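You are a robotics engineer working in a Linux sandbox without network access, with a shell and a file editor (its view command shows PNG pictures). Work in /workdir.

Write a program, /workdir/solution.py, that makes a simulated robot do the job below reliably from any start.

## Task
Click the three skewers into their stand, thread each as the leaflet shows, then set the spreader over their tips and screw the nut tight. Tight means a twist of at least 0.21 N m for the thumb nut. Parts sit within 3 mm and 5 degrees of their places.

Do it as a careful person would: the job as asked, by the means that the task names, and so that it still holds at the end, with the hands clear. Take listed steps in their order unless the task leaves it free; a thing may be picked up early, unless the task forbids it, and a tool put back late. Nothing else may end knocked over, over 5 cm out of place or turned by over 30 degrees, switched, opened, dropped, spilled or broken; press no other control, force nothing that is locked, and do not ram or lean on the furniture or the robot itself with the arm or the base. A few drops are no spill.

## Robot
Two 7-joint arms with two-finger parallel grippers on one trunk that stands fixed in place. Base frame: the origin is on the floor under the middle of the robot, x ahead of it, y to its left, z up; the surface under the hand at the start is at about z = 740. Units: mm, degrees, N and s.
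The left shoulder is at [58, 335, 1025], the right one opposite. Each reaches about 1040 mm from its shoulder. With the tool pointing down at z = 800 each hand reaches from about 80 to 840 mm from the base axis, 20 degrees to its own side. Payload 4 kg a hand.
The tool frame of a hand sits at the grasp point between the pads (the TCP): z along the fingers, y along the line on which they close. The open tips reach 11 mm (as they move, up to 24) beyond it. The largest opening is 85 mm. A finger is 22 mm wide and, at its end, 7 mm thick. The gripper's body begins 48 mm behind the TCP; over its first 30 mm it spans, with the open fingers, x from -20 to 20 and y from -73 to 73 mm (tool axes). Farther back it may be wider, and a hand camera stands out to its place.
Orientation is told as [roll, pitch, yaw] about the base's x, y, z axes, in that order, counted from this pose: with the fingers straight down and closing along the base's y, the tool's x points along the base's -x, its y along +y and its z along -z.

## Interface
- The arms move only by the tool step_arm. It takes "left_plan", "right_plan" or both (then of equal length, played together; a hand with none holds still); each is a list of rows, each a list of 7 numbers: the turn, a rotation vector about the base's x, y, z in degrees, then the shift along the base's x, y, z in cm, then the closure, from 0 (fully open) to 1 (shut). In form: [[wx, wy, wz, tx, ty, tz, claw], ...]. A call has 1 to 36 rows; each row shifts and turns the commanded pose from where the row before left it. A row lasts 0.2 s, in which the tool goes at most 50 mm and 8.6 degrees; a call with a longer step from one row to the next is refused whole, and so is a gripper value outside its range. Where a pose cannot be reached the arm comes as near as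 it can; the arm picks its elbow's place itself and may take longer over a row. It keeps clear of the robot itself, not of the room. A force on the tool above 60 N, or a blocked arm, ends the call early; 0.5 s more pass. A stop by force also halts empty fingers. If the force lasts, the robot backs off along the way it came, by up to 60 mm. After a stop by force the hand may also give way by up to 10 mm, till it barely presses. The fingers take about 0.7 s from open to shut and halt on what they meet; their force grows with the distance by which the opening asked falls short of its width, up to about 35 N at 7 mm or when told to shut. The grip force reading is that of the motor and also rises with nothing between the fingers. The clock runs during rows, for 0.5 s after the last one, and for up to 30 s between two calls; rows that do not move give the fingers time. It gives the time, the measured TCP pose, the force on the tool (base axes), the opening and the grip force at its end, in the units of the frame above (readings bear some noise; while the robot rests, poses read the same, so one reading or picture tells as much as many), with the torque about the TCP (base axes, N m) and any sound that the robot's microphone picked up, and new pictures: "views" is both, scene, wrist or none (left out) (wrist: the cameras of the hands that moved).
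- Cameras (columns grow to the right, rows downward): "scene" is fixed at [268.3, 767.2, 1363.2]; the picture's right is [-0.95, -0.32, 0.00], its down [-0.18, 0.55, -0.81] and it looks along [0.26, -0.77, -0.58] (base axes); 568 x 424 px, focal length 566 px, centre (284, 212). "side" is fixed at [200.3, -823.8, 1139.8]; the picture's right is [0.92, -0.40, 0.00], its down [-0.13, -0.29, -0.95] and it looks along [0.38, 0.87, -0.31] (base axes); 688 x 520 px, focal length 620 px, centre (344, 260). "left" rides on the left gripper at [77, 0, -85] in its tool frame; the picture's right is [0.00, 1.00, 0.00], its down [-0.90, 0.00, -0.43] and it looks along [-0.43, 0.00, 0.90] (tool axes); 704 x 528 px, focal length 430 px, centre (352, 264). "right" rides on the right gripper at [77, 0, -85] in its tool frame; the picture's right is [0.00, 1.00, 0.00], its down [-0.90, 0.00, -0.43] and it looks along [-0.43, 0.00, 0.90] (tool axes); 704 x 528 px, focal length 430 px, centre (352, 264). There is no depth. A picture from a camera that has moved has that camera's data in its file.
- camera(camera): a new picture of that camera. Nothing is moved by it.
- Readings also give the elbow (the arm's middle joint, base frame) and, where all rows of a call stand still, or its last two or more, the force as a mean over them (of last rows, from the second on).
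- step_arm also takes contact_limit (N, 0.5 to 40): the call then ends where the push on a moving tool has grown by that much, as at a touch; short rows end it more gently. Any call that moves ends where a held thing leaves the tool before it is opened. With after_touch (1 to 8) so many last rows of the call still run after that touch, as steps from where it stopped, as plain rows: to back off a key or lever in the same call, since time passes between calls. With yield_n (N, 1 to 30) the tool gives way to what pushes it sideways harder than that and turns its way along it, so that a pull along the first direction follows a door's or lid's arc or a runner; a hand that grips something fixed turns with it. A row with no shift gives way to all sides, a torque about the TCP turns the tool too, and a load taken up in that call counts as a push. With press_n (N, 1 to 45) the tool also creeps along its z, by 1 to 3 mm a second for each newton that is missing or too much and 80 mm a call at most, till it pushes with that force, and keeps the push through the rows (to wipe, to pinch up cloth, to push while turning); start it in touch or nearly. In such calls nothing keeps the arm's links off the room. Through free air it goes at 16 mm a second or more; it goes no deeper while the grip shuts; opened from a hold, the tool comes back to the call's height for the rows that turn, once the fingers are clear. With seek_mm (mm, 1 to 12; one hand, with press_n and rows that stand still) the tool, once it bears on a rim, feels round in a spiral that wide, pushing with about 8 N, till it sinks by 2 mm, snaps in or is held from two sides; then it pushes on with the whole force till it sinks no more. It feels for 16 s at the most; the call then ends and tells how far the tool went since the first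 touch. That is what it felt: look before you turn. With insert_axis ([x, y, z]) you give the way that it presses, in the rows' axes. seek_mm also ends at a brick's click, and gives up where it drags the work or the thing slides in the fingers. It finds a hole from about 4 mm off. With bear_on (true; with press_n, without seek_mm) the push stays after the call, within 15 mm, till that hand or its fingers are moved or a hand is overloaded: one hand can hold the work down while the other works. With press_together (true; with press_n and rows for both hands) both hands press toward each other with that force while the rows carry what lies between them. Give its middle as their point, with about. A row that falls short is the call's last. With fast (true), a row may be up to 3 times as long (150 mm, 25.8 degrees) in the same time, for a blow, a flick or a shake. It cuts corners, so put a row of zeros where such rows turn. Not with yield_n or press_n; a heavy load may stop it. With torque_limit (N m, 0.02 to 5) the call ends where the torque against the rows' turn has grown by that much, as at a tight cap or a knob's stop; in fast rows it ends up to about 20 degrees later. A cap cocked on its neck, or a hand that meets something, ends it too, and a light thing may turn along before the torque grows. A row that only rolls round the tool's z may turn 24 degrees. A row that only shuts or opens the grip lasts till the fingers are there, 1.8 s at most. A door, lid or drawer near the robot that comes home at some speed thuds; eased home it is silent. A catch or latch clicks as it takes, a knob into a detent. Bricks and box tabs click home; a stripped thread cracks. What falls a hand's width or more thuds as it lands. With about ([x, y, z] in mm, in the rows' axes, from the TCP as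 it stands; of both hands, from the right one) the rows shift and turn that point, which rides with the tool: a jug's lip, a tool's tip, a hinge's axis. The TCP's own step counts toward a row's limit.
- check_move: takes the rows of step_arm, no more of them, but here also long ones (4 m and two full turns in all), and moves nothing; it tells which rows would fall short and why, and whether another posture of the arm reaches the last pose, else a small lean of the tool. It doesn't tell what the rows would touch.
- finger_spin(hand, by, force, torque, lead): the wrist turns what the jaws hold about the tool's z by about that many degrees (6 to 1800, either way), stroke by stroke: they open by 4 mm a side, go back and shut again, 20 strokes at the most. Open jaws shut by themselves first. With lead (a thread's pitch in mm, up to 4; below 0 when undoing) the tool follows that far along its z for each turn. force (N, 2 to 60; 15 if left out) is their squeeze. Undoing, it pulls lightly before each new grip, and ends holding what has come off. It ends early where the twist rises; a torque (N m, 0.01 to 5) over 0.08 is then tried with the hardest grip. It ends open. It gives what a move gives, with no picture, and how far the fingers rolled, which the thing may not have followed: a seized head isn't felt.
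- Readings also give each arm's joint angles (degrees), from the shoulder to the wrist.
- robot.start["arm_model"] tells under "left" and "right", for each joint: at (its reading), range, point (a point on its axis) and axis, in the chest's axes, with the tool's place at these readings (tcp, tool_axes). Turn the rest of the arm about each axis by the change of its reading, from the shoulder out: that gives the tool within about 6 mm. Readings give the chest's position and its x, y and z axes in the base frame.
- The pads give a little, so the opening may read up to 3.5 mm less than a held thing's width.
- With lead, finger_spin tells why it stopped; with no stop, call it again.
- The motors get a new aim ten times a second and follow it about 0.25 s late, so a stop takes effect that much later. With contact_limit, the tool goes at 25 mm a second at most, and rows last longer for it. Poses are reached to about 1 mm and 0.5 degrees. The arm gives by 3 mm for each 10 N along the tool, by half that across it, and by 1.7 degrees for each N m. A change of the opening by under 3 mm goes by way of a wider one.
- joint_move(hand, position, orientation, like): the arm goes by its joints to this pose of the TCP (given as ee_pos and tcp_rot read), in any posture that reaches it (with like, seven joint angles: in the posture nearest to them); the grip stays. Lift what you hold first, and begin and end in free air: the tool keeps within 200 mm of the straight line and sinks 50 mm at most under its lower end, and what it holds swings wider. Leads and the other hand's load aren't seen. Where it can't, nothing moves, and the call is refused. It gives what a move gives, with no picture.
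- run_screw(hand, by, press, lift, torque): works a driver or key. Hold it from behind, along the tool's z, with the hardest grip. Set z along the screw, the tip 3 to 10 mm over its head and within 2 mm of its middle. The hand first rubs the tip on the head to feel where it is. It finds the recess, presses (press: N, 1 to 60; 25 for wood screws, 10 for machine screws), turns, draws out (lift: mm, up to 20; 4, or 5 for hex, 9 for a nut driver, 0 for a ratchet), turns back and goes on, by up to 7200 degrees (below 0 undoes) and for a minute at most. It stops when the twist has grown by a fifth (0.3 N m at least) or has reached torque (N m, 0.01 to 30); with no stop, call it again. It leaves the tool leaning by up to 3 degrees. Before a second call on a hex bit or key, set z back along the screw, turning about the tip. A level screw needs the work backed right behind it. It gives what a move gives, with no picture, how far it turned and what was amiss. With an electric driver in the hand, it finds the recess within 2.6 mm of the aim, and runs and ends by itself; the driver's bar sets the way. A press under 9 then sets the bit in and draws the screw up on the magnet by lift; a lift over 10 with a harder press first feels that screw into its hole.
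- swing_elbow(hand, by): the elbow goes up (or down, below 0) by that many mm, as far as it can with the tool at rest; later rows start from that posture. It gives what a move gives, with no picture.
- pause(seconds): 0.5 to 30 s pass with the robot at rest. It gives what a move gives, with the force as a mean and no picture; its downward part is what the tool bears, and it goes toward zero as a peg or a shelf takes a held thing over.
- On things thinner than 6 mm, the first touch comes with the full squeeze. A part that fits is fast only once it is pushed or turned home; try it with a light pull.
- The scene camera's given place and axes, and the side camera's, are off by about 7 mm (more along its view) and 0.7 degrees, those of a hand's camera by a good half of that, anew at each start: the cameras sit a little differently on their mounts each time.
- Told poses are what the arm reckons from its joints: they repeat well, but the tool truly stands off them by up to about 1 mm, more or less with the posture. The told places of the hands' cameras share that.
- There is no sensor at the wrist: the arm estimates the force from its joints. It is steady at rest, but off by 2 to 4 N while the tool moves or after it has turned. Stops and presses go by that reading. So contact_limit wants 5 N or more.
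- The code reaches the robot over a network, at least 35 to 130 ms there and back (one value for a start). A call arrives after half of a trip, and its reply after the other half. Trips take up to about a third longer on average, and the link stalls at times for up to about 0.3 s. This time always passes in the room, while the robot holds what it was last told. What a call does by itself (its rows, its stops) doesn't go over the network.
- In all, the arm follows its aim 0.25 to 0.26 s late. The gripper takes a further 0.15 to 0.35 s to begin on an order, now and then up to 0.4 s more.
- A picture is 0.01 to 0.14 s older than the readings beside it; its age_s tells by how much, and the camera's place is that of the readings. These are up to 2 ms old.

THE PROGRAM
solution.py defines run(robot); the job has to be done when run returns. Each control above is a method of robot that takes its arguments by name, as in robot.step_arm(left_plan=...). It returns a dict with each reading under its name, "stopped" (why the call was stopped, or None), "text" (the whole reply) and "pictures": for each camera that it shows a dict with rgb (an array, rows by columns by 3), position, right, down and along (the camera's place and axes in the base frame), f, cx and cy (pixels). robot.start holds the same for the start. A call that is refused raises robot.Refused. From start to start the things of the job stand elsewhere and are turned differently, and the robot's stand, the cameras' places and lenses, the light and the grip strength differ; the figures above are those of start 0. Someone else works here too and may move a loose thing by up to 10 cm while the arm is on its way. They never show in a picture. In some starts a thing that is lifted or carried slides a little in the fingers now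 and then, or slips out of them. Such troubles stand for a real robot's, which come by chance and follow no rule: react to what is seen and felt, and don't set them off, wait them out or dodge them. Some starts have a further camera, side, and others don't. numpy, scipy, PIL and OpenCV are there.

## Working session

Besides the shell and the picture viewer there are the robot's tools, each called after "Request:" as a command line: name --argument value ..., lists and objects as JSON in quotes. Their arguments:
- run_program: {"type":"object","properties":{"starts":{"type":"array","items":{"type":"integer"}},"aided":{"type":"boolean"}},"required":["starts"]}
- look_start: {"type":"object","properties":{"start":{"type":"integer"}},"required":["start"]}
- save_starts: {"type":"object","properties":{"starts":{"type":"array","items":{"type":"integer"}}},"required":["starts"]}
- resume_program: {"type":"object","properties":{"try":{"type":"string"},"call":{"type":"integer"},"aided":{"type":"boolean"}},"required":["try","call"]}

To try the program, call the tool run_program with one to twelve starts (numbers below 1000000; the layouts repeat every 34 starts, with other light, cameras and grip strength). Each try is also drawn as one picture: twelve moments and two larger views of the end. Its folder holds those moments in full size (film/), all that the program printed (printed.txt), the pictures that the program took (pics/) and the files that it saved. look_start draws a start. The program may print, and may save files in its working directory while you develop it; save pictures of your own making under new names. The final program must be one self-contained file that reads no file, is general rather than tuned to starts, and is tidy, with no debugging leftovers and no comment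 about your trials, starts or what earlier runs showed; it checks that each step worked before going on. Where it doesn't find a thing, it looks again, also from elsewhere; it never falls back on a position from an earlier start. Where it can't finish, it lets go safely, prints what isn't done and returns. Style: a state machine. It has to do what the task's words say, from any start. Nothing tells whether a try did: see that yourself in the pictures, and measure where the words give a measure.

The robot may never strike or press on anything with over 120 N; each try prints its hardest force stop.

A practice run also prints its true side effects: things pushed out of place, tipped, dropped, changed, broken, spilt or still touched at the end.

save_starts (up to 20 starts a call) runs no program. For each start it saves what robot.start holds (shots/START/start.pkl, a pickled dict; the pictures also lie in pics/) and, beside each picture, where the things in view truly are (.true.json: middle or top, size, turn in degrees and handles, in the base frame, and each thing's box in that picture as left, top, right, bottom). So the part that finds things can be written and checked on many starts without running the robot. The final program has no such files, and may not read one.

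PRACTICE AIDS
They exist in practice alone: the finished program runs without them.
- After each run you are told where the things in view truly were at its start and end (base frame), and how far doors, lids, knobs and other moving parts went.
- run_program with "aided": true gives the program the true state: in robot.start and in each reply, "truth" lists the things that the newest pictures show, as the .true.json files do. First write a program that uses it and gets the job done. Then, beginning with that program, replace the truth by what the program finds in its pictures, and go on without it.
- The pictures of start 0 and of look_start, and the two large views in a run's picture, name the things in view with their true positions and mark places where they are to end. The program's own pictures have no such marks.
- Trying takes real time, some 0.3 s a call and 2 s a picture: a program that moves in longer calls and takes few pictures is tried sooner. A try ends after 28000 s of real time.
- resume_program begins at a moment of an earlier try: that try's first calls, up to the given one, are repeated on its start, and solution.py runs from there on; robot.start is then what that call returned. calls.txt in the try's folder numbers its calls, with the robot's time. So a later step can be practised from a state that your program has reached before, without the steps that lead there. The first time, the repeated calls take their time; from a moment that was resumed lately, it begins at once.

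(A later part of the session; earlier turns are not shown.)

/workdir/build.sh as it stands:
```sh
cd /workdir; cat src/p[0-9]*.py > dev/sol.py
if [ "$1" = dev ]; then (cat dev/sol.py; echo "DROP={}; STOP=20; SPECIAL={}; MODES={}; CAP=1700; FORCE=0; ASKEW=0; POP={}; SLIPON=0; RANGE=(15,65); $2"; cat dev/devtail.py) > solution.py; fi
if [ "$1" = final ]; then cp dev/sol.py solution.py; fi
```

```bash
cd /workdir; sh build.sh final; wc solution.py; sed -n 1,520p solution.py
```

```text
  2084  12741 101659 solution.py
"""Assembles the skewer stand: three skewers, five layers of food, the spreader and the thumb nut.

Everything is found with the two hand cameras by fitting the parts' outlines to the pictures.
Units are mm, degrees and N, in the robot's base frame.
"""
import collections
import contextlib
import copy
import functools
import itertools
from dataclasses import dataclass, field

import cv2
import numpy as np
from scipy import ndimage
from scipy.spatial.transform import Rotation

TABLE = 740.0
UP = np.array([0.0, 0.0, 1.0])
SIDES = {"left": 1, "right": -1}


# ---------------------------------------------------------------- geometry

def unit(v):
    return v / (np.linalg.norm(v, axis=-1, keepdims=True) + 1e-12)


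def wrap(angle, period=360.0):
    return (angle + period / 2) % period - period / 2


def azimuth(v):
    return np.degrees(np.arctan2(v[1], v[0]))


def toward(angle):
    """Level unit vectors at the given azimuths."""
    a = np.radians(angle)
    return np.stack([np.cos(a), np.sin(a), 0 * a], -1)


def turn(rotvec):
    return Rotation.from_rotvec(rotvec, degrees=True).as_matrix()


def rotvec_of(matrix):
    return Rotation.from_matrix(matrix).as_rotvec(degrees=True)


def angle_between(a, b):
    return np.degrees(np.arctan2(np.linalg.norm(np.cross(a, b)), np.dot(a, b)))


def swing(a, b):
    """The shortest rotation that takes direction a to direction b."""
    return turn(unit(np.cross(a, b + 1e-7)) * angle_between(a, b))


def apart(a, b):
    """Level distance between two points."""
    return float(np.hypot(a[0] - b[0], a[1] - b[1]))


def at_height(point, z):
    return np.array([point[0], point[1], z], float)


def attitude(heading, tilt):
    """Tool axes with the fingers down, leaning by tilt toward heading, the camera on that side."""
    return turn(UP * heading) @ turn([0, -tilt, 0]) @ np.diag([1.0, -1.0, -1.0])


class Frame:
    """A rigid pose: axes R (as columns) and origin p. Called on local points, it places them."""

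    def __init__(self, R, p):
        self.R, self.p = np.array(R, float), np.array(p, float)

    def __call__(self, points):
        return np.asarray(points) @ self.R.T + self.p

    def __matmul__(self, other):
        return Frame(self.R @ other.R, self(other.p))

    def __add__(self, shift):
        return Frame(self.R, self.p + shift)

    def inverse(self):
        return Frame(self.R.T, -self.R.T @ self.p)

    @property
    def axis(self):
        return self.R[:, 2]

    @property
    def yaw(self):
        return wrap(azimuth(self.R[:, 1]) - 90)

    @property
    def lean(self):
        """Angle between the z axis and the plumb line, whichever end is up."""
        return 90 - abs(90 - angle_between(self.axis, UP))


def upright(point, yaw=0.0):
    return Frame(turn(UP * yaw), point)


def levelled(pose):
    """The pose's axes with z set plumb, whichever end is up."""
    return swing(pose.axis, UP * np.copysign(1, pose.axis[2])) @ pose.R


def turn_between(a, b):
    return float(np.linalg.norm(rotvec_of(a.R @ b.R.T)))


def axes_about(z, y):
    """Axes with z along the one direction and y as near as can be to the other."""
    x = unit(np.cross(y, z))
    return np.column_stack([x, np.cross(z, x), z])


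# ---------------------------------------------------------------- the hand's shape

def fingertip(opening):
    """How far the finger ends lie beyond the TCP; they swing forward as they close."""
    return np.sqrt(57.5 ** 2 - (opening / 2 - 5.6) ** 2) - 33.0


def finger_boxes(opening):
    """Both fingers and their links as boxes (x range, y range, z range) in the tool frame."""
    y, z = opening / 2, fingertip(opening)
    one = [(11, y, y + 7.5, z - 37.5, z - 3), (8, y, y + 7.5, z - 3, z), (8, y + 7, y + 14, z - 40, z - 8),
           (20, y + 1, y + 16, -62, z - 38), (14, y + 14, y + 33, -62, z - 43)]
    return [((-x, x), (s * y0, s * y1), (z0, z1)) for x, y0, y1, z0, z1 in one for s in (1, -1)]


# ---------------------------------------------------------------- pictures

WOOD = np.exp([0.18, 0.0, -0.26])    # the colour to which each camera's table wood is balanced
WOOD_HUE = (WOOD[0] - 1) / (1 - WOOD[2])


@dataclass
class Camera:
    mount: Frame
    gain: np.ndarray = field(default_factory=lambda: np.ones(3))


class View:
    """A hand camera's picture as three layers: light, red (zero on wood and greys) and yellow."""

    def __init__(self, picture, camera, tool, opening):
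        self.rgb = np.asarray(picture["rgb"])
        self.f, self.centre = picture["f"], np.array([picture["cx"], picture["cy"]]) - 0.5
        self.camera, self.tool, self.opening = camera, tool, opening
        self.develop()

    def develop(self):
        self.frame = self.tool @ self.camera.mount
        self.eye = self.frame.p
        r, g, b = (self.rgb * self.camera.gain).astype(np.float32).transpose(2, 0, 1)
        red = r - g - WOOD_HUE * (g - b)
        red = np.where(self.rgb[..., 0] > 247, np.maximum(red, 0), red)
        red[self.rgb[..., 1] > 247] = 0
        self.layers = cv2.GaussianBlur(np.dstack([(r + g + b) / 3, red, g - b]).astype(np.float32), (0, 0), 0.7)
        self.free = np.pad(np.ones_like(self.rgb[3:-3, 3:-3, 0], np.uint8), 3)
        self.hide(*(self.tool(list(itertools.product(*box))) for box in finger_boxes(self.opening)))

    def hide(self, *bodies):
        """Leaves out of account what these convex bodies cover."""
        for vertices in bodies:
            hull = cv2.convexHull(np.int32(self.project(vertices).clip(-5000, 5000)))
            cv2.polylines(cv2.fillConvexPoly(self.free, hull, 0), [hull], True, 0, 6)
        return self

    def depth(self, points):
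        return (np.asarray(points) - self.eye) @ self.frame.axis

    def project(self, points):
        local = (np.asarray(points) - self.eye) @ self.frame.R
        return self.centre + self.f * local[..., :2] / np.maximum(local[..., 2:], 1.0)

    def sample(self, pixels, image=None):
        pixels = np.float32(np.clip(pixels, -9, 9999))
        return cv2.remap(self.layers if image is None else image, pixels[..., 0], pixels[..., 1],
                         cv2.INTER_LINEAR, borderMode=cv2.BORDER_REPLICATE)

    def shows(self, points):
        """Which points fall inside the picture and are not hidden."""
        u, v = np.moveaxis(np.rint(self.project(points)).astype(int), -1, 0)
        return self.free[v.clip(0, self.free.shape[0] - 1), u.clip(0, self.free.shape[1] - 1)] > 0

    def colours(self, points):
        """Light, and red and yellow as shares of it, at a grid of points."""
        values = self.sample(self.project(points))
        values[..., 1:] /= values[..., :1] + 20
        return values


# ---------------------------------------------------------------- fitting outlines to pictures

# How the layers change on crossing an edge inward, scaled so that a clear edge scores 1 or more.
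CUES = {"dark": (-36, 0, 0), "bright": (36, 0, 0), "red": (0, 75, 0), "green": (0, -45, 0),
        "yellow": (-15, 0, 70), "any": (28, 30, 40)}


@dataclass
class Fit:
    pose: Frame
    support: float = 0.0    # the share of the visible outline that lies on an edge
    exposure: float = 0.0    # the share of the outline that is visible

    @property
    def merit(self):
        """The support, with hidden stretches counting neither for nor against."""
        return 0.4 + (self.support - 0.4) * self.exposure


def edge_score(change, cue):
    change = change * np.float32(CUES[cue])
    return np.linalg.norm(change, axis=2) if cue == "any" else change.sum(2)


def trace(view, points, tangents, cue, reach):
    """Looks across an outline, reach mm to both sides, for the picture's edge.

    Seen from the camera, an outline runs anticlockwise round its inside. Gives the outward
    normals, the edge's offsets along them, its strengths and the size of a pixel.
    """
    normals = unit(np.cross(points - view.eye, tangents))
    pixels = view.project(points)
    along = unit(view.project(points + 0.1 * tangents) - pixels)
    across = np.stack([-along[:, 1], along[:, 0]], 1)
    size = 0.1 / np.maximum(((view.project(points + 0.1 * normals) - pixels) * across).sum(1), 1e-3)
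    width = np.maximum(reach / size, 1.5)[:, None]
    half = int(2 * min(width.max(), 60)) + 3
    steps = np.arange(-half, half + 1) / 2
    profile = view.sample(pixels[:, None] + steps[:, None] * across[:, None])
    profile /= profile[..., :1].mean(1, keepdims=True) + 30
    score, steps = edge_score(profile[:, :-2] - profile[:, 2:], cue), steps[1:-1]
    peak = (score[:, 1:-1] >= score[:, :-2]) & (score[:, 1:-1] > score[:, 2:]) & (abs(steps[1:-1]) <= width)
    rated = peak * np.sqrt(score[:, 1:-1].clip(0)) * np.exp(-(steps[1:-1] / width) ** 2)
    rows, best = np.arange(len(points)), rated.argmax(1)
    before, top, after = score[rows, best], score[rows, best + 1], score[rows, best + 2]
    offset = steps[best + 1] + 0.25 * (after - before) / np.maximum(2 * top - before - after, 1e-6)
    found = rated[rows, best] > 0
    return normals, np.where(found, offset * size, 0), np.where(found, top, 0), size


def fit(views, outline, start, freedom, reaches=(5, 4, 2.5, 1.5, 1, 0.6), axes=np.eye(3)):
    """The pose near start at which the outline lies best on the edges of all views.

    outline(eye) lists (points, tangents, cue) in the part's frame. freedom is the expected
    error of start: three shifts and three turns, along the given axes.
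    """
    scaled = np.kron(np.eye(2), axes) / freedom
    pose, stiffness = start, scaled @ scaled.T
    for reach in reaches:
        found, count = [], 0
        for index, view in enumerate(views):
            for points, tangents, cue in outline(pose.inverse()(view.eye)):
                points, tangents = pose(points), tangents @ pose.R.T
                seen, count = view.shows(points), count + len(points)
                if seen.any():
                    normals, *edge = trace(view, points[seen], tangents[seen], cue, reach)
                    levers = np.radians(np.cross(points[seen] - pose.p, normals))
                    found.append(np.column_stack([normals, levers, *edge, np.full(len(normals), index)]))
        if not found:
            return Fit(pose)
        table = np.vstack(found)
        slopes, (offset, strength, size, source) = table[:, :6], table[:, 6:].T
        gone, step = np.r_[pose.p - start.p, rotvec_of(pose.R @ start.R.T)], np.zeros(6)
        for tolerance in (1.0, 0.5, 0.3, 0.3):
            miss = (offset - slopes @ step) / np.maximum(tolerance * reach, 0.6 * size)
            weight = strength.clip(0, 1) ** 2 / (1 + miss ** 2) ** 2 / (size ** 2 + 0.05)
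            normal = slopes.T @ (slopes * weight[:, None]) + stiffness
            step = np.linalg.solve(normal, slopes.T @ (weight * offset) - stiffness @ gone)
        pose = Frame(turn(step[3:]) @ pose.R, pose.p + step[:3])
    on_edge = (2 * strength - 1).clip(0, 1) * np.exp(-((offset - slopes @ step) / (0.5 + size)) ** 2)
    supports = [on_edge[source == i].sum() / max((source == i).sum(), 12) for i in range(len(views))]
    return Fit(pose, np.mean(supports), len(table) / count)


def best_fit(views, outline, starts, freedom, reach=5.0, axes=np.eye(3)):
    """Tries several starts roughly and refines the most promising ones."""
    rough = [fit(views, outline, s, freedom, (reach, 0.6 * reach, 1.5), axes) for s in starts]
    rough.sort(key=lambda f: -f.merit)
    fine = [fit(views, outline, f.pose, freedom, (2, 1.2, 0.7), axes) for f in rough[:2]]
    return max(fine, key=lambda f: f.merit)


def likeliest(view, outline, poses, reach, count):
    """Those of many poses whose outlines, shifted level by up to reach mm, meet the most edges."""
    span, fits = np.arange(-reach, reach + 1, 1.8), []
    shifts = np.array(list(itertools.product(span, span, [0])))
    for pose in poses:
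        offsets, scores = (view.project(pose.p + shifts) - view.project(pose.p))[:, None], []
        for points, tangents, cue in outline(pose.inverse()(view.eye)):
            points = pose(points[::2])
            outward = 1.4 * unit(np.cross(points - view.eye, tangents[::2] @ pose.R.T))
            inner, outer = (view.sample(view.project(points + way * outward) + offsets) for way in (-1, 1))
            score = edge_score((inner - outer) / (inner + outer + 60)[..., :1] / 3, cue).clip(0, 1)
            scores.append(np.where(view.sample(view.project(points) + offsets, view.free), score, 0.4))
        support = np.hstack(scores).mean(1)
        fits.append(Fit(pose + shifts[support.argmax()], support.max()))
    return [f.pose for f in sorted(fits, key=lambda f: -f.support)[:count]]


def line(a, b, count):
    points = np.linspace(a, b, count)
    return points, np.tile(unit(points[-1] - points[0]), (count, 1))


def through(knots, count):
    """So many values on a broken line through the knots, one to a row."""
    stations = np.linspace(0, len(knots) - 1, count)
    return np.column_stack([np.interp(stations, range(len(knots)), c) for c in np.reshape(knots, (len(knots), -1)).T])


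def stroke(points):
    return points, unit(np.gradient(points, axis=0))


def loop(points):
    return points, unit(np.roll(points, -1, 0) - np.roll(points, 1, 0))


def circle(centre, radius, count=24):
    return loop(np.asarray(centre) + radius * toward(np.arange(count) * 360 / count))


def join(curves, cue):
    return np.vstack([c[0] for c in curves]), np.vstack([c[1] for c in curves]), cue


def silhouette(vertices, eye, count=64):
    """The outline of a convex body as seen from eye."""
    axes = swing(UP, unit(eye - vertices.mean(0)))
    local = (vertices - eye) @ axes
    flat = 1000 * local[:, :2] / -local[:, 2:]
    order = cv2.convexHull(np.float32(flat), returnPoints=False)[:, 0]
    order = np.append(order, order[0])
    way = np.r_[0, np.cumsum(np.linalg.norm(np.diff(flat[order], axis=0), axis=1))]
    stations = np.arange(count) * way[-1] / count
    return loop(np.column_stack([np.interp(stations, way, c) for c in vertices[order].T]))


# ---------------------------------------------------------------- calibration

def pad_outline(opening):
    """The edges of the two finger pads that a hand's own camera sees, in the tool frame."""
    y, z = opening / 2, fingertip(opening)
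    dark = [((-11, y, z - 35), (-11, y, z - 7)), ((-5, y, z), (5, y, z)),
            ((9.5, y + 1.5, z - 1.7), (9.5, y + 5.5, z - 1.7))]
    bright = [((11, y + 1.4, z - 36), (11, y + 1.4, z - 6)), ((11, y + 6.5, z - 16), (11, y + 6.5, z - 36)),
              ((11, y + 6, z - 37.5), (11, y + 2, z - 37.5))]
    mirror = np.array([1, -1, 1])
    edges = [join([line(*ends, 14) for a, b in lines for ends in ((b, a), (mirror * a, mirror * b))], cue)
             for lines, cue in ((dark, "dark"), (bright, "bright"))]
    return lambda eye: edges


def calibrate(camera, views):
    """Balances a camera's colours on the table and finds its true mount from the open fingers."""
    pixels = np.vstack([cv2.blur(v.rgb, (3, 3))[::4, ::4].reshape(-1, 3) for v in views]).astype(float)
    pixels = pixels[(pixels[:, 1] > 80) & (pixels.max(1) < 245) & (pixels[:, 0] > 1.12 * pixels[:, 2])]
    camera.gain = WOOD / np.median(pixels / pixels[:, 1:2], 0)
    from_tool = [copy.copy(v) for v in views]
    for view in from_tool:
        view.tool = upright(np.zeros(3))
        view.develop()
        view.free[3:-3, 3:-3] = 1
    outline = pad_outline(views[0].opening)
    starts = [upright(camera.mount.R @ shift) for shift in itertools.product((-7, 0, 7), repeat=3)]
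    rough = max((fit(from_tool, outline, s, [9, 9, 9, 0.05, 0.05, 0.05], (7, 5, 3, 2, 1, 0.5)) for s in starts),
                key=lambda f: f.support)
    best = fit(from_tool, outline, rough.pose, [9, 9, 9, 2, 2, 2], (0.8, 0.5, 0.3, 0.3))
    if best.support < 0.7:
        return False
    camera.mount = best.pose.inverse() @ camera.mount
    for view in views:
        view.develop()
    return True


# ---------------------------------------------------------------- the parts

AROUND = np.arange(0.0, 360.0, 10.0)
SOCKETS = 52 * toward(np.array([0.0, 120.0, 240.0]))    # in the frame of the stand, and of the spreader
SOCKET_TOP, SOCKET_FLOOR, SHOULDER, STUD_TOP = 28.0, 7.5, 128.0, 155.0
DISH_RADIUS, DISH_FLOOR, POST_WIDTH = 85.0, 8.0, 13.0
SKEWER_LENGTH, SKEWER_POINT = 129.0, 13.0
SKEWER_TIP = SOCKET_FLOOR + SKEWER_LENGTH
SKEWER_ENDS = np.array([-UP, UP]) * SKEWER_LENGTH / 2
BLOCK_HOLES = np.array([[-42.0, 0, 14], [0, 0, 14], [42, 0, 14]])
BLOCK_DEPTH = 24.0


def body(section, profile):
    """Vertices of a solid: the section's radii, drawn in by each (inset, height) of the profile."""
    radii = np.broadcast_to(section, AROUND.shape)
    return np.vstack([(radii - inset)[:, None] * toward(AROUND) + UP * z for inset, z in profile])


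def rounded(height, radius):
    return [(radius * (1 - np.cos(a)), side * (height / 2 - radius + radius * np.sin(a)))
            for a in np.radians([0, 20, 40, 65, 90]) for side in (1, -1)]


def squircle(half):
    return half / (abs(toward(AROUND)) ** 4.8).sum(1) ** (1 / 4.8)


def facing(curve, eye):
    """A level loop drawn on a part's top, moved to its underside when the eye is there."""
    points, tangents = curve
    return (points, tangents) if eye[2] > 0 else (points * [1, 1, -1], -tangents)


def solid_outline(vertices, cue, mouth_height):
    """The silhouette of a convex part with two like faces, and the mouth of its hole."""
    mouth = loop(circle(UP * mouth_height, 3.85, 16)[0][::-1])

    def outline(eye):
        rim = silhouette(vertices * [1, 1, np.copysign(1, eye[2])], eye)
        return [join([rim] + [facing(mouth, eye)] * int(abs(unit(eye)[2]) > 0.4), cue)]
    return outline


def flanks(foot, radius, low, high, eye, count):
    """Both edges of an upright round rod between two heights."""
    side = radius * unit(np.cross(UP, eye - foot))
    return [line(foot + side + low * UP, foot + side + high * UP, count),
            line(foot - side + high * UP, foot - side + low * UP, count)]


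def shaft_outline(low, high):
    """The stretch of a skewer between two heights over its middle."""
    return lambda eye: [join(flanks(np.zeros(3), 2.5, low, high, eye, 36), "any")]


def shrimp_outline(eye):
    """The shrimp is a flattened tube, curled round its hole and tapering from its cut head to its tail."""
    out = SHRIMP_GIRTH * unit(np.cross(np.gradient(SHRIMP_SPINE, axis=0), eye / SHRIMP_SQUASH - SHRIMP_SPINE))
    back, belly = (SHRIMP_SPINE + out)[1:-1] * SHRIMP_SQUASH, (SHRIMP_SPINE - out)[-6:3:-2] * SHRIMP_SQUASH
    return [join([stroke(SHRIMP_HEAD), stroke(back), stroke(SHRIMP_TAIL)], "red"), (*stroke(belly), "any")]


def nut_outline(eye):
    rings = ((8, 13.7), (8, 4.2)) if eye[2] > 0 else ((-2.8, 14.5), (-8, 9), (-8, 4.2))
    collar = flanks(np.zeros(3), 9, -7.7, -5.5, eye, 8) if abs(unit(eye)[2]) < 0.35 else []
    return [(*silhouette(KNURL, eye, 40), "yellow"), join([circle(UP * z, r, 28) for z, r in rings] + collar, "any")]


def block_outline(eye):
    return [(*silhouette(BLOCK_BODY, eye, 40), "any"), (*silhouette(BLOCK_BODY[1::2], eye, 40), "any"),
            join([circle(hole, 3.2, 10) for hole in BLOCK_HOLES], "dark")]


def spreader_outline(eye):
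    hub, level = (UP * 7.5, UP * -3.7) if eye[2] > 0 else (UP * -7.5, UP * -7.3)
    curves = [circle(hub, 11.0), circle(hub, 4.15, 12)]
    for ring, out in zip(SOCKETS, unit(SOCKETS)):
        side = 4.3 * np.cross(UP, out)
        rim = circle(ring + level, 8.5)
        clear = (rim[0] - ring) @ out > -6
        curves += [(rim[0][clear], rim[1][clear]), circle(ring + level, 3.3, 10),
                   line(18 * out - side + level, 42 * out - side + level, 8),
                   line(42 * out + side + level, 18 * out + side + level, 8)]
    return [join(curves, "any")]


def stand_outline(done, dressed=False):
    """The stand after these steps: dish, post, bare sockets and skewers; if dressed, the topmost parts too."""
    tops = {step.socket: step for step in done if step.kind is not SKEWER}
    bare = [join([circle(SOCKETS[i] + UP * SOCKET_TOP, 9.3)], "bright") for i in range(3) if i not in tops]

    def outline(eye):
        rods = flanks(np.zeros(3), 6.5, 30, SHOULDER - 3, eye, 12)
        for i in (step.socket for step in done if step.kind is SKEWER):
            covered = tops[i].seat.p[2] + tops[i].kind.height / 2 if i in tops else SOCKET_TOP
            rods += flanks(SOCKETS[i], 2.5, covered + 2, SKEWER_TIP - SKEWER_POINT, eye, 10)
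        parts = [(top.seat(points), tangents @ top.seat.R.T, cue) for top in tops.values() if dressed
                 for points, tangents, cue in top.kind.outline(top.seat.inverse()(eye))]
        return [(*silhouette(DISH, eye, 140), "dark"), join(rods, "dark")] + bare + parts
    return outline


@dataclass(eq=False)
class Kind:
    """A kind of loose part, described about its middle with its hole along z."""
    name: str
    width: float    # between the pads
    height: float
    period: float    # the turn about z after which it looks the same; 0 for a round part
    shape: np.ndarray
    outline: object
    colour: object = None    # tells from (light, red, yellow) where the part may be
    mark: tuple = (11, 26)    # radius of its coloured patch, and of a ring that is clear of that colour
    mark_at: tuple = (0, 0, 0)
    bites: tuple = ()    # how far the pads may reach below its middle, best first


DISH = np.vstack([circle(UP * z, DISH_RADIUS, 120)[0] for z in (0.5, 14)])
STAND_PARTS = [body(6.5, [(0, 6), (0, SHOULDER)]), body(4, [(0, SHOULDER), (0, STUD_TOP)])] + [
    body(9.5, [(0, 6), (0, SOCKET_TOP)]) + socket for socket in SOCKETS]
BLOCK_BODY = np.array(list(itertools.product((-62, 62), (-24, 24), (-14, 14))), float)
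SAUSAGE_BODY = body(16.1, rounded(21, 2.7))
PEPPER_BODY = body(squircle(15.7), rounded(10, 1.8))
ONION_SKIN = body(squircle(14.3), [(0, 5)])
TOMATO_BODY = body(14.4, [(4.2 * (z / 12) ** 2 + 0.4 * (z / 12) ** 4, z) for z in range(-12, 13, 2)])
SHRIMP_GIRTH = through((8.4, 8.5, 8.2, 7.8, 6.3, 3.7), 36)
SHRIMP_CURL = through((12, 13.1, 12.6, 12.4, 10.8, 9.8), 36)
SHRIMP_HEAD = through(((9, -8, 2.1), (13.2, -7.4, 3.1), (16.7, -6.4, 2.6), (19.2, -5.1, 1.6)), 10)
SHRIMP_TAIL = through(((5.5, -13.2, -2.7), (6.7, -11.9, -2.6), (7.9, -9.9, -3.8),
                       (7.4, -8.5, -1), (5.1, -5.1, -2.8)), 9)
SHRIMP_SQUASH = np.array([1, 1, 0.765])
```

```bash
cd /workdir; sed -n 520,1000p solution.py
```

```text
SHRIMP_SQUASH = np.array([1, 1, 0.765])
SHRIMP_SPINE = SHRIMP_CURL * toward(np.linspace(-4, 295.5, 36)) + UP * (SHRIMP_GIRTH - 8.25)
SHRIMP_SECTION = np.interp(AROUND, (0, 56, 176, 236, 300, 320, 345), (21, 21.7, 19.5, 17.3, 14, 15, 21))
SHRIMP_BODY = body(SHRIMP_SECTION, rounded(13, 5))
KNURL = body(14.4, [(0, 6.5), (0, -2.8)])
SPREADER_BODY = np.vstack([np.r_[body(12, [(0, 7.5)]), body(8.5, [(0, -7.5)]) + ring] for ring in SOCKETS])
SPREADER_ARM = np.array(list(itertools.product(range(18, 37, 3), (-4.3, 4.3), (-7.5, -3.5))))
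SPREADER_ARMS = [SPREADER_ARM @ turn(UP * angle) for angle in (0, 120, 240)]

SAUSAGE = Kind("sausage", 33.5, 21, 0, SAUSAGE_BODY, solid_outline(SAUSAGE_BODY, "red", 9.4),
               lambda l, r, y: (r > 0.07) & (r < 0.5) & (y < 0.14) & (y > -0.02),
               mark_at=(0, 0, 10), bites=(8.5, 6, 3.5))
PEPPER = Kind("pepper", 32, 10, 90, PEPPER_BODY, solid_outline(PEPPER_BODY, "green", 3.8),
              lambda l, r, y: (r < -0.05) & (r < -y), bites=(4.6, 3.2, 1.8, 0))
SHRIMP = Kind("shrimp", 40, 13, 360, SHRIMP_BODY, shrimp_outline,
              lambda l, r, y: (r > 0.15) & (r < 0.85) & (y > 0.2), (4.5, 24), (2.5, -8.5, 0), bites=(7.1, 5.7, 4.4, 3))
ONION = Kind("onion", 30, 13, 90, body(squircle(15), rounded(13, 2)), solid_outline(ONION_SKIN, "red", 5),
             lambda l, r, y: (r > 0.1) & (y < -0.03), mark_at=(0, 0, 5), bites=(5.6, 4, 2.5, 1))
TOMATO = Kind("tomato", 28.4, 24, 0, TOMATO_BODY, solid_outline(TOMATO_BODY, "red", 12.1),
              lambda l, r, y: (r > 0.75) & (y > 0.1), bites=(9, 7, 5))
NUT = Kind("nut", 28.9, 16, 0, body(14.3, [(0, 8), (0, -8)]), nut_outline,
           lambda l, r, y: (y > 0.4) & (r > -0.9 * y) & (r < 0.15), mark_at=(0, 0, 4), bites=(6.5, 5, 3.5, 1.5))
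SPREADER = Kind("spreader", 24, 15, 120, SPREADER_BODY, spreader_outline,
                lambda l, r, y: (abs(r) < 0.08) & (y < 0.12), (10, 28), (0, 0, 7), bites=(2, 0.5))
BLOCK = Kind("block", 44, 28, 180, BLOCK_BODY, block_outline,
             lambda l, r, y: (r > 0.03) & (r < 0.25) & (y > 0.2), (45, 85))
SKEWER = Kind("skewer", 4.8, SKEWER_LENGTH, 0, body(2.5, [(0, z) for z in np.linspace(-64.5, 64.5, 9)]),
              shaft_outline(-44, 46))
LAYERS = (SAUSAGE, PEPPER, SHRIMP, ONION, TOMATO)    # the leaflet's order, from the bottom up
OFF_CENTRE = {SHRIMP: (0, -1.1), ONION: (0.5, 1.1), TOMATO: (-0.5, -1.1)}    # from the skewer, in the part's axes


@dataclass(eq=False)
class Thing:
    kind: Kind
    pose: Frame
    merit: float = 1.0

    @property
    def vertices(self):
        return self.pose(self.kind.shape)

    @property
    def convex_parts(self):
        return np.split(self.vertices, 3 if self.kind is SPREADER else 1)

    @property
    def rise(self):
        """How far the top lies over the middle."""
        return self.vertices[:, 2].max() - self.pose.p[2]

    @property
    def doubt(self):
        """The cost of going for a part that was not seen clearly."""
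        return 100 * max(0, 0.7 - self.merit)

    def overlaps(self, other):
        return apart(self.pose.p, other.pose.p) < 20


@dataclass(eq=False)
class Step:
    kind: Kind
    seat: Frame    # where the part is to end, in the frame of the stand
    socket: int = None

    def askew(self, pose):
        """How far a pose is turned from the seat."""
        return wrap(pose.yaw - self.seat.yaw, self.kind.period) if self.kind.period else 0

    def is_met_by(self, pose):
        return abs(pose.p[2] - self.seat.p[2]) < 4 and abs(self.askew(pose)) < 4.5


def list_steps():
    """The whole job. The play in the holes is used so that the top layers lie level on the shrimp's sloping back."""
    steps = [Step(SKEWER, upright(SOCKETS[i] + UP * (SKEWER_TIP - SKEWER_LENGTH / 2)), i) for i in range(3)]
    level = SOCKET_TOP
    for kind in LAYERS:
        place = upright([*OFF_CENTRE.get(kind, (0, 0)), level + kind.height / 2])
        steps += [Step(kind, upright(SOCKETS[i], 120 * i - 90) @ place, i) for i in range(3)]
        level += kind.height
    return steps + [Step(SPREADER, upright(UP * (SHOULDER + SPREADER.height / 2))),
                    Step(NUT, upright(UP * (SHOULDER + SPREADER.height + NUT.height / 2)))]


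STEPS = list_steps()


# ---------------------------------------------------------------- finding things on the table

CELL = 1.5
CORNER = np.array([180.0, -620.0])
GRID = np.dstack([*np.meshgrid(np.arange(CORNER[0], 1040, CELL), np.arange(CORNER[1], 620, CELL), indexing="ij")])
GRID = np.dstack([GRID, np.full(GRID.shape[:2], TABLE)])
BOARD = 6.0


def cells(points):
    index = np.rint((np.asarray(points)[..., :2] - CORNER) / CELL).astype(int)
    return index[..., 0].clip(0, GRID.shape[0] - 1), index[..., 1].clip(0, GRID.shape[1] - 1)


def disc(radius, hollow=0.0):
    span = np.arange(-int(radius / CELL), int(radius / CELL) + 1) * CELL
    distance = np.hypot(*np.meshgrid(span, span))
    return np.uint8((distance <= radius) & (distance >= hollow))


def bar(angle, radius, hollow=0.0):
    """The cells of a disc that lie on the line through its middle at this azimuth."""
    cover = disc(radius, hollow)
    offsets = np.indices(cover.shape).transpose(1, 2, 0) - len(cover) // 2
    return cover * (abs(offsets @ toward(angle + 90)[:2]) <= 0.5)


def share(mask, kernel):
    return cv2.filter2D(np.float32(mask), -1, np.float32(kernel / kernel.sum()))


def regions(mask, opening, least_area):
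    """Contours of the mask's large patches, once everything thinner than the opening is gone."""
    mask = cv2.morphologyEx(np.uint8(mask), cv2.MORPH_OPEN, disc(opening / 2))
    contours = cv2.findContours(mask, cv2.RETR_EXTERNAL, cv2.CHAIN_APPROX_NONE)[0]
    return [c for c in contours if cv2.contourArea(c) * CELL ** 2 > least_area]


def filled(polygon):
    return cv2.fillPoly(np.zeros(GRID.shape[:2], np.uint8), [np.int32(np.rint(polygon))], 1) > 0


def mosaic(views):
    """The table from above as (light, red, yellow), and where it was seen."""
    total, weights = 0, 1e-30
    for view in views:
        ground = GRID + UP * BOARD
        burnt = view.sample(view.project(ground), view.rgb).max(2) > 247
        nearness = np.exp(-np.linalg.norm(GRID[..., :2] - view.eye[:2], axis=2) / 40)
        weight = (view.shows(ground) * nearness * np.where(burnt, 0.003, 1))[..., None]
        total, weights = total + view.colours(ground) * weight, weights + weight
    return cv2.GaussianBlur(total / weights, (0, 0), 0.7).transpose(2, 0, 1), weights[..., 0] > 1e-20


def find_boards(views, red, yellow):
    """Corners of the cutting boards, whose wood is yellower than the table's."""
    corners = np.array([[150, 57, 0], [-150, 57, 0], [-150, -57, 0], [150, -57, 0]], float)
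    edges = [join([line(a, b, 30) for a, b in zip(corners, np.roll(corners, -1, 0))], "yellow")]
    wood = (yellow > 0.15) & (yellow < 0.37) & (abs(red + 0.04) < 0.07)
    evidence = np.float32(wood * ((yellow - np.median(yellow[wood]) - 0.03) / 0.02).clip(-1, 1))[::2, ::2]
    span = np.arange(-60, 61) * 2 * CELL
    offsets = np.dstack([*np.meshgrid(span, span, indexing="ij"), np.zeros((121, 121))])
    scores = []
    for yaw in range(0, 180, 3):
        beyond = (abs(offsets @ turn(UP * yaw)) - corners[0])[..., :2].max(2)
        scores.append(share(evidence, beyond < 0) - 0.5 * share(evidence, (beyond > 0) & (beyond < 12)))
    scores, boards = np.array(scores), []
    while scores.max() > 0.4 and len(boards) < 2:
        k, i, j = np.unravel_index(scores.argmax(), scores.shape)
        start = upright(GRID[2 * i, 2 * j] + UP * BOARD, 3 * k)
        boards.append(fit(views, lambda eye: edges, start, [4, 4, 0.01, 0.01, 0.01, 2]).pose(corners))
        scores[:, (abs(start.inverse()(GRID[::2, ::2])) - 1.8 * corners[0])[..., :2].max(2) < 0] = 0
    return boards


def within(point, radius):
    return np.linalg.norm(GRID[..., :2] - point[:2], axis=2) < radius


def fit_stand(view, done, pose):
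    """The best fit of the stand about a pose and at any turn, or None."""
    for radius, fan in ((14, 20), (0, 120), (5, 10)):
        starts = [upright(pose.p + radius * (k / 18) ** 0.5 * toward(137.5 * k), pose.yaw + wrap(k * 7 / 18 * fan, fan))
                  for k in range(18)]
        found = best_fit([view], stand_outline(done, dressed=True), starts, [4, 4, 0.3, 0.02, 0.02, 3], 4)
        pose = upright(at_height(found.pose.p, TABLE), found.pose.yaw)
    return found if found.support > 0.48 and view.shows(pose(DISH)).mean() > 0.35 else None


def find_stand(views, done):
    """The fit of the stand, found by way of its dark dish; None if the views do not show it."""
    (light, red, yellow), seen = mosaic(views)
    dark = seen & (light < 0.62 * np.percentile(light[seen], 60)) & (abs(yellow) < 0.1) & (abs(red) < 0.15)
    wood = seen & (yellow > 0.13) & (abs(red) < 0.1)
    roundness = share(dark, disc(82)) - share(wood, disc(82)) - share(dark, disc(105, 90))
    dish = GRID[np.unravel_index(roundness.argmax(), seen.shape)]
    nearest = min(views, key=lambda view: apart(view.eye, dish) - 500 * view.shows(DISH + dish).mean())
    return fit_stand(nearest, done, upright(dish))


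class Terrain:
    """Heights over the table of what is not handled: boards, tray, cloth, leaflets and the like."""

    def __init__(self, views, dish):
        (_, red, yellow), seen = mosaic(views)
        self.boards, self.clutter = np.zeros((2, *seen.shape), np.float32)
        self.foreign = ~seen
        for corners in find_boards(views, red, yellow):
            self.boards[filled((corners[:, 1::-1] - CORNER[::-1]) / CELL)] = BOARD
        elsewhere = seen & ~within(dish, 95)
        for contour in regions(elsewhere & (red > 0.35), 8, 4000):
            self.foreign |= filled(contour)
            self.clutter[filled(contour)] = 30
        for contour in regions(elsewhere & (yellow < 0.125) & (abs(red) < 0.06), 8, 4500):
            patch = filled(cv2.convexHull(contour))
            inside = ndimage.distance_transform_edt(patch) * CELL
            behind = GRID[..., 0] - GRID[..., 0][patch].min()
            stands_up = GRID[..., 0][patch].min() > dish[0] + 100
            self.clutter[patch] = (8 + 1.8 * behind if stands_up else np.where(inside > 12, 32, 8))[patch]
            self.foreign |= patch
        self.place_dish(dish)

    def place_dish(self, dish):
        self.ground = np.maximum(self.boards, np.float32(DISH_FLOOR * within(dish, DISH_RADIUS)))
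        rim = np.float32(14 * (within(dish, 86) & ~within(dish, 78)))
        self.heights = np.maximum.reduce([self.ground, rim, self.clutter * self.foreign])


@functools.cache
def resting_turns(kind, tumbled):
    """The ways a part may be turned: about the plumb line or, if it has tumbled, about any axis."""
    step = {SPREADER: 6, BLOCK: 5}.get(kind, 30 if tumbled else 15)
    spins = [turn(UP * yaw) for yaw in np.arange(0, kind.period or 1, step)]
    leans = (0, 12, 180) if kind is SPREADER else range(0, 181 if kind in (SHRIMP, NUT) else 91, 30)
    return [turn(toward(a) * lean) @ spin for lean in (leans if tumbled else (0,)) for spin in spins
            for a in np.linspace(0, 360, 1 + int(15 * np.sin(np.radians(lean))), endpoint=False)]


def resting_poses(view, kind, point, terrain, tumbled=False):
    """The likeliest poses of a part on the ground, whose coloured patch is seen toward a point."""
    poses = []
    for R in resting_turns(kind, tumbled):
        height = TABLE + terrain.ground[cells(point)] - ((kind.shape - kind.mark_at) @ R[2]).min()
        mark = view.eye + (point - view.eye) * (height - view.eye[2]) / (point[2] - view.eye[2])
        poses.append(Frame(R, mark - R @ kind.mark_at))
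    return likeliest(view, kind.outline, poses, 16.2 if kind is BLOCK else 10.8, 5 if tumbled else 2)


def window_of(view, allowed):
    """The part of the grid round the allowed cells that a view shows."""
    inside = np.nonzero(allowed[::8, ::8] & view.shows(GRID[::8, ::8]))
    return tuple(slice(max(8 * min(i, default=0) - 60, 0), 8 * max(i, default=0) + 60) for i in inside)


def spot(view, kinds, terrain, allowed, expected=()):
    """The parts of these kinds that a view shows within the allowed cells, by their colour or where they are expected.

    Parts of the first kind are also known when they have tumbled.
    """
    window = window_of(view, allowed)
    level = GRID[window] + UP * 14
    seen, colours = view.shows(level), view.colours(level).transpose(2, 0, 1)
    things = []
    for kind in kinds:
        mask = seen & kind.colour(*colours)
        score = share(mask, disc(kind.mark[0])) - share(mask, disc(kind.mark[1] + 5, kind.mark[1]))
        score = cv2.GaussianBlur(score, (0, 0), 2)
        peaks = (score > 0.3) & (score == ndimage.maximum_filter(score, 21)) & allowed[window]
        points = list(level[peaks][np.argsort(-score[peaks])[:12]])
        marks = (thing.pose(kind.mark_at) for thing in expected if thing.kind is kind)
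        points += [m for m in marks if allowed[cells(m)] and view.shows(m) and all(apart(m, p) > 5 for p in points)]
        for point in points:
            starts = functools.partial(resting_poses, view, kind, point, terrain)
            found = best_fit([view], kind.outline, starts(), [6, 6, 0.4, 1, 1, 20], 5 if kind is BLOCK else 3)
            if found.support < 0.85 and kind is kinds[0]:
                tipped = best_fit([view], kind.outline, starts(tumbled=True), [6, 6, 1, 15, 15, 20], 3)
                tipped.support -= 0.08
                found = max(found, tipped, key=lambda f: f.support)
            if found.merit > 0.56 and found.exposure > 0.45:
                things.append(Thing(kind, found.pose, found.merit))
    return things


def tones(view, points):
    """Light, red and yellow at a grid of points, in steps that are plain to see."""
    light, red, yellow = view.colours(points).transpose(2, 0, 1)
    return np.dstack([np.log(light + 20) / 0.25, red / 0.2, yellow / 0.1])


def ridge(middle, left, right):
    """From 0 to 1, how far the middle tone stands out from those to both of its sides."""
    contrast = ((middle - left) * (middle - right)).sum(2).clip(0)
    return contrast / (contrast + 0.4)


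def greyness(tone):
    return (3 - abs(tone * np.float32([0, 3.3, 1.7])).max(2)).clip(0.5, 1)


def spot_fallen_skewers(view, allowed):
    """Where skewers may lie about: thin grey lines of the right length."""
    window = window_of(view, allowed)
    level, scores = GRID[window] + UP * 12, []
    tone = tones(view, level)
    weight = view.shows(level) * greyness(tone)
    for angle in range(0, 180, 3):
        step = np.int32(np.rint(6 / CELL * toward(angle + 90)[:2]))
        marks = weight * ridge(tone, np.roll(tone, step, (0, 1)), np.roll(tone, -step, (0, 1)))
        scores.append(share(marks, bar(angle, 62)) - share(marks, bar(angle, 100, 72)))
    score, angles = np.max(scores, 0), 3 * np.argmax(scores, 0)
    peaks = (score > 0.35) & (score == ndimage.maximum_filter(score, 41)) & allowed[window]
    return [Thing(SKEWER, Frame(swing(UP, toward(angle)), point), support)
            for point, angle, support in zip(level[peaks], angles[peaks], score[peaks])]


def distinct(things):
    """Keeps the clearest sighting of each spot."""
    kept = []
    for thing in sorted(things, key=lambda t: -t.merit):
        if not any(thing.overlaps(other) for other in kept):
            kept.append(thing)
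    return kept


def measure(views, thing, terrain):
    """A loose part's exact pose from close views, the last of which counts most; None if it is not there."""
    kind, pose = thing.kind, thing.pose
    uneven = np.ptp(terrain.heights[cells(pose(1.2 * kind.shape))]) > 2
    if kind is not BLOCK and (uneven or pose.lean > 5 or thing.merit < 0.8):
        starts = [pose] + [Frame(turn(toward(a) * 16) @ levelled(pose), pose.p) for a in range(0, 360, 90)]
        for view in views if pose.lean > 5 or thing.merit < 0.8 else ():
            starts += resting_poses(view, kind, pose(kind.mark_at), terrain, tumbled=True)
        pose = best_fit(views, kind.outline, starts, [5, 5, 4, 12, 12, 15], 4).pose
    if pose.lean < (3 if kind in (SPREADER, NUT) else 7 if uneven or kind is not SAUSAGE else 15):
        near = terrain.ground[cells(circle(pose.p, 5, 8)[0])]
        height = TABLE + near[abs(pose.p[2] - kind.height / 2 - TABLE - near).argmin()] + kind.height / 2
        height = height if pose.p[2] < height + 4 else pose.p[2]
        pose = Frame(levelled(pose), at_height(pose.p, height))
    found = fit(views[-1:], kind.outline, pose, [3, 3, 0.01, 0.01, 0.01, 10], (4, 3, 2, 1, 0.6))
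    return found.pose if found.support > 0.45 else None


def rod_between(foot, point):
    return Frame(swing(UP, point - foot), (foot + point) / 2)


def rod_evidence(views, middles, axes, along, beside=4.5, dark=False):
    """For each of some rods, how clearly the views show a thin grey or dark line at these distances along it."""
    points, marks = middles[:, None] + along[:, None] * axes[:, None], []
    for view in views:
        side = beside * unit(np.cross(axes, middles - view.eye))[:, None]
        middle, left, right = (tones(view, points + way * side) for way in (0, 1, -1))
        shade = (np.percentile(left[..., 0], 70) - middle[..., 0]).clip(0, 1) if dark else greyness(middle)
        marks.append(np.where(view.shows(points), shade * ridge(middle, left, right), 0.1 if dark else 0.35))
    return np.mean(marks, (0, 2))


def end_match(views, pose):
    """How well the views show a skewer's blunt foot and its tapering point near the ends of a pose."""
    heights = np.r_[np.linspace(-64.5, -52, 10), np.linspace(53, 65.5, 10)]
    flank = np.column_stack([heights, np.interp(heights, [52, 66], [2.5, 0.5])])
    sole = np.array([[-65.7, -1.2], [-65.7, 0], [-65.7, 1.2]])
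    shifts, total = np.dstack(np.mgrid[-7:7.1:0.5, -1:1.1:0.25]), 0

    def edge(view, points, step):
        plane = np.array([pose.axis, unit(np.cross(pose.axis, pose.p - view.eye))])
        points = pose.p + (shifts.reshape(-1, 1, 2) + points) @ plane
        change = np.linalg.norm(tones(view, points + step @ plane) - tones(view, points - step @ plane), axis=2)
        return np.where(view.shows(points), change / (change + 2), 0.15).reshape(*shifts.shape[:2], -1)

    for view in views:
        sides = np.sqrt(edge(view, flank, [0, 0.7]) * edge(view, flank * [1, -1], [0, 0.7]))
        foot = sides[..., :10].sum(2) + edge(view, sole, [0.7, 0]).sum(2)
        total += foot.max(1) + sides[..., 10:].sum(2).max(1)
    return total.max()


def settled(ends, terrain):
    """A rod's ends, each raised or lowered by a few mm so that it rests on the terrain."""
    shares = np.linspace([1, 0], [0, 1], 65)
    sunk = TABLE + terrain.heights[cells(shares @ ends)] + SKEWER.width / 2 - shares @ ends[:, 2]
    lifts = np.array(list(itertools.product(np.arange(-2.5, 3.1, 0.25), repeat=2)))
    return ends + UP * lifts[(lifts.sum(1) + 10 * (sunk - lifts @ shares.T).max(1).clip(0)).argmin(), :, None]


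def measure_fallen(views, guess, terrain):
    """A fallen skewer's pose, by an ever narrower search round a guess; None if there is none."""
    ends, random = guess(SKEWER_ENDS), np.random.default_rng(0)
    for spread in (16, 12, 8, 5, 3, 2, 1.2, 0.7):
        count = int(300 * spread) + 300
        ends = np.resize(ends, (count, 2, 3)) + random.normal(0, spread, (count, 2, 3)) * [1, 1, 2]
        ends[..., 2] = TABLE + abs(ends[..., 2] - TABLE)
        axes = unit(ends[:, 1] - ends[:, 0])
        middles = ends.mean(1) + axes * random.normal(0, 3, (count, 1))
        score = rod_evidence(views, middles, axes, np.linspace(-64, 64, int(60 / spread) + 20))
        best = np.argsort(-score)[:count // 60]
        ends = middles[best, None] + axes[best, None] * SKEWER_ENDS[:, 2:]
    beyond = rod_evidence(views, middles[best], axes[best], np.r_[-95:-70, 70:95])
    if score.max() < 0.5 or score.max() - beyond.mean() < 0.3:
        return None
    ends = np.median(ends, 0)
    ends = max(ends, ends[::-1], key=lambda pair: end_match(views, rod_between(*pair)))
    return rod_between(*settled(ends, terrain))


def measure_held(view, thing):
    """A part's exact pose between the fingers, where it may have slid or swung; None if it is not seen."""
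    kind, pose = thing.kind, thing.pose
    axes = axes_about(pose.axis, view.tool.R[:, 1])
    twists = range(-36, 37, 4 if kind is SPREADER else 18) if kind.period else (0,)
    starts = [Frame(turn(pose.axis * twist) @ pose.R, pose.p) for twist in twists]
    kept = best_fit([view], kind.outline, starts, [3, 1, 0.02, 0.02, 0.02, 8], 4, axes)
    starts = [Frame(turn(axes[:, 1] * pitch) @ kept.pose.R, kept.pose.p - UP * sag)
              for pitch in (0, -25, 25) for sag in (0, 6)]
    slid = best_fit([view], kind.outline, starts, [4, 1, 4, 0.02, 12, 8], 4, axes)
    found = slid if slid.support > kept.support + 0.07 else kept
    return found.pose if found.support > 0.45 else None


class Scene:
    """What is known of the table: the terrain, the stand with the steps done, and the loose parts."""

    def __init__(self, terrain, stand):
        self.terrain, self.stand = terrain, stand
        self.done, self.loose = [], []
        self.block, self.full_holes = None, {0, 1, 2}

    def skewer_in(self, hole):
        return Thing(SKEWER, upright(self.block.pose(BLOCK_HOLES[hole]) + UP * (SKEWER_LENGTH / 2 - BLOCK_DEPTH)))

    def things(self):
        return self.loose + ([self.block, *map(self.skewer_in, self.full_holes)] if self.block else [])

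    def assembly(self):
        fitted = [part for step in self.done for part in Thing(step.kind, step.seat).convex_parts]
        return [self.stand(part) for part in STAND_PARTS + fitted]

    def solids(self, but=None):
        """The vertices of every part that stands on the terrain."""
        others = [t for t in self.things() if not (but and t.kind is but.kind and apart(t.pose.p, but.pose.p) < 5)]
        return self.assembly() + [thing.vertices for thing in others]

    def in_dish(self, thing):
        return apart(thing.pose.p, self.stand.p) < DISH_RADIUS

    def holes_of(self, thing):
        """The hole of the block in which a thing stands, if there is one."""
        standing = self.block and thing.kind is SKEWER and thing.pose.lean < 25
        return {hole for hole in range(3) if standing and thing.overlaps(self.skewer_in(hole))}

    def remove(self, thing):
        self.loose = [other for other in self.loose if other is not thing]
        self.full_holes -= self.holes_of(thing)

    def review(self, views, area):
        """Replaces what is remembered of an area by what the views show there."""
        allowed, expected, seen = area & ~self.terrain.foreign, [t for t in self.loose if t.merit > 0.68], []
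        kinds = dict.fromkeys([step.kind for step in STEPS[len(self.done):] if step.kind is not SKEWER] + [BLOCK])
        for view in views:
            view.hide(*self.assembly())
            seen += spot(view, list(kinds), self.terrain, allowed, expected)
            self.loose = [t for t in self.loose if not (area[cells(t.vertices)] & view.shows(t.vertices)).all()]
        self.loose = [old for old in self.loose if not any(old.overlaps(new) for new in seen)]
        self.loose += distinct(thing for thing in seen if thing.kind is not BLOCK)
        for block in distinct(thing for thing in seen if thing.kind is BLOCK)[:1]:
            if self.block and abs(wrap(block.pose.yaw - self.block.pose.yaw)) > 90:
                block.pose = upright(block.pose.p, block.pose.yaw + 180)
            self.block = block

    def stray_skewers(self, views):
        """Notes skewers that have slipped back into the block, and gives the likeliest places of the missing ones."""
        if len(self.done) + len(self.full_holes) >= 3:
            return []
        for view, hole in itertools.product(views, range(3) if self.block else ()):
            pose = self.skewer_in(hole).pose
            if view.shows(pose(SKEWER.shape)).mean() > 0.6 and angle_between(view.eye - pose.p, UP) > 15:
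                if best_fit([view], shaft_outline(-38, 50), [pose], [2, 2, 0.01, 2, 2, 0.01], 3).support > 0.45:
                    self.full_holes.add(hole)
        for view in views:
            view.hide(*(self.skewer_in(hole).vertices for hole in self.full_holes))
        allowed = cv2.erode(np.uint8(within(self.stand.p, 380) & ~self.terrain.foreign), disc(6)) > 0
        return [lead.pose for lead in distinct(t for view in views for t in spot_fallen_skewers(view, allowed))[:2]]

    def sight_stand(self, view):
        """The stand's pose as a view shows it, or None. It is loose on the table and may have moved or turned."""
        old = self.stand
        kept = best_fit([view], stand_outline(self.done, dressed=True), [old], [4, 4, 0.3, 0.02, 0.02, 0.02])
        moved = fit_stand(view, self.done, old) or find_stand([view], self.done)
        if not moved:
            return None
        change = wrap(moved.pose.yaw - old.yaw, 120)
        credible = moved.merit > kept.merit + 0.015 if abs(change) > 2.5 else len(self.done) <= 3
```

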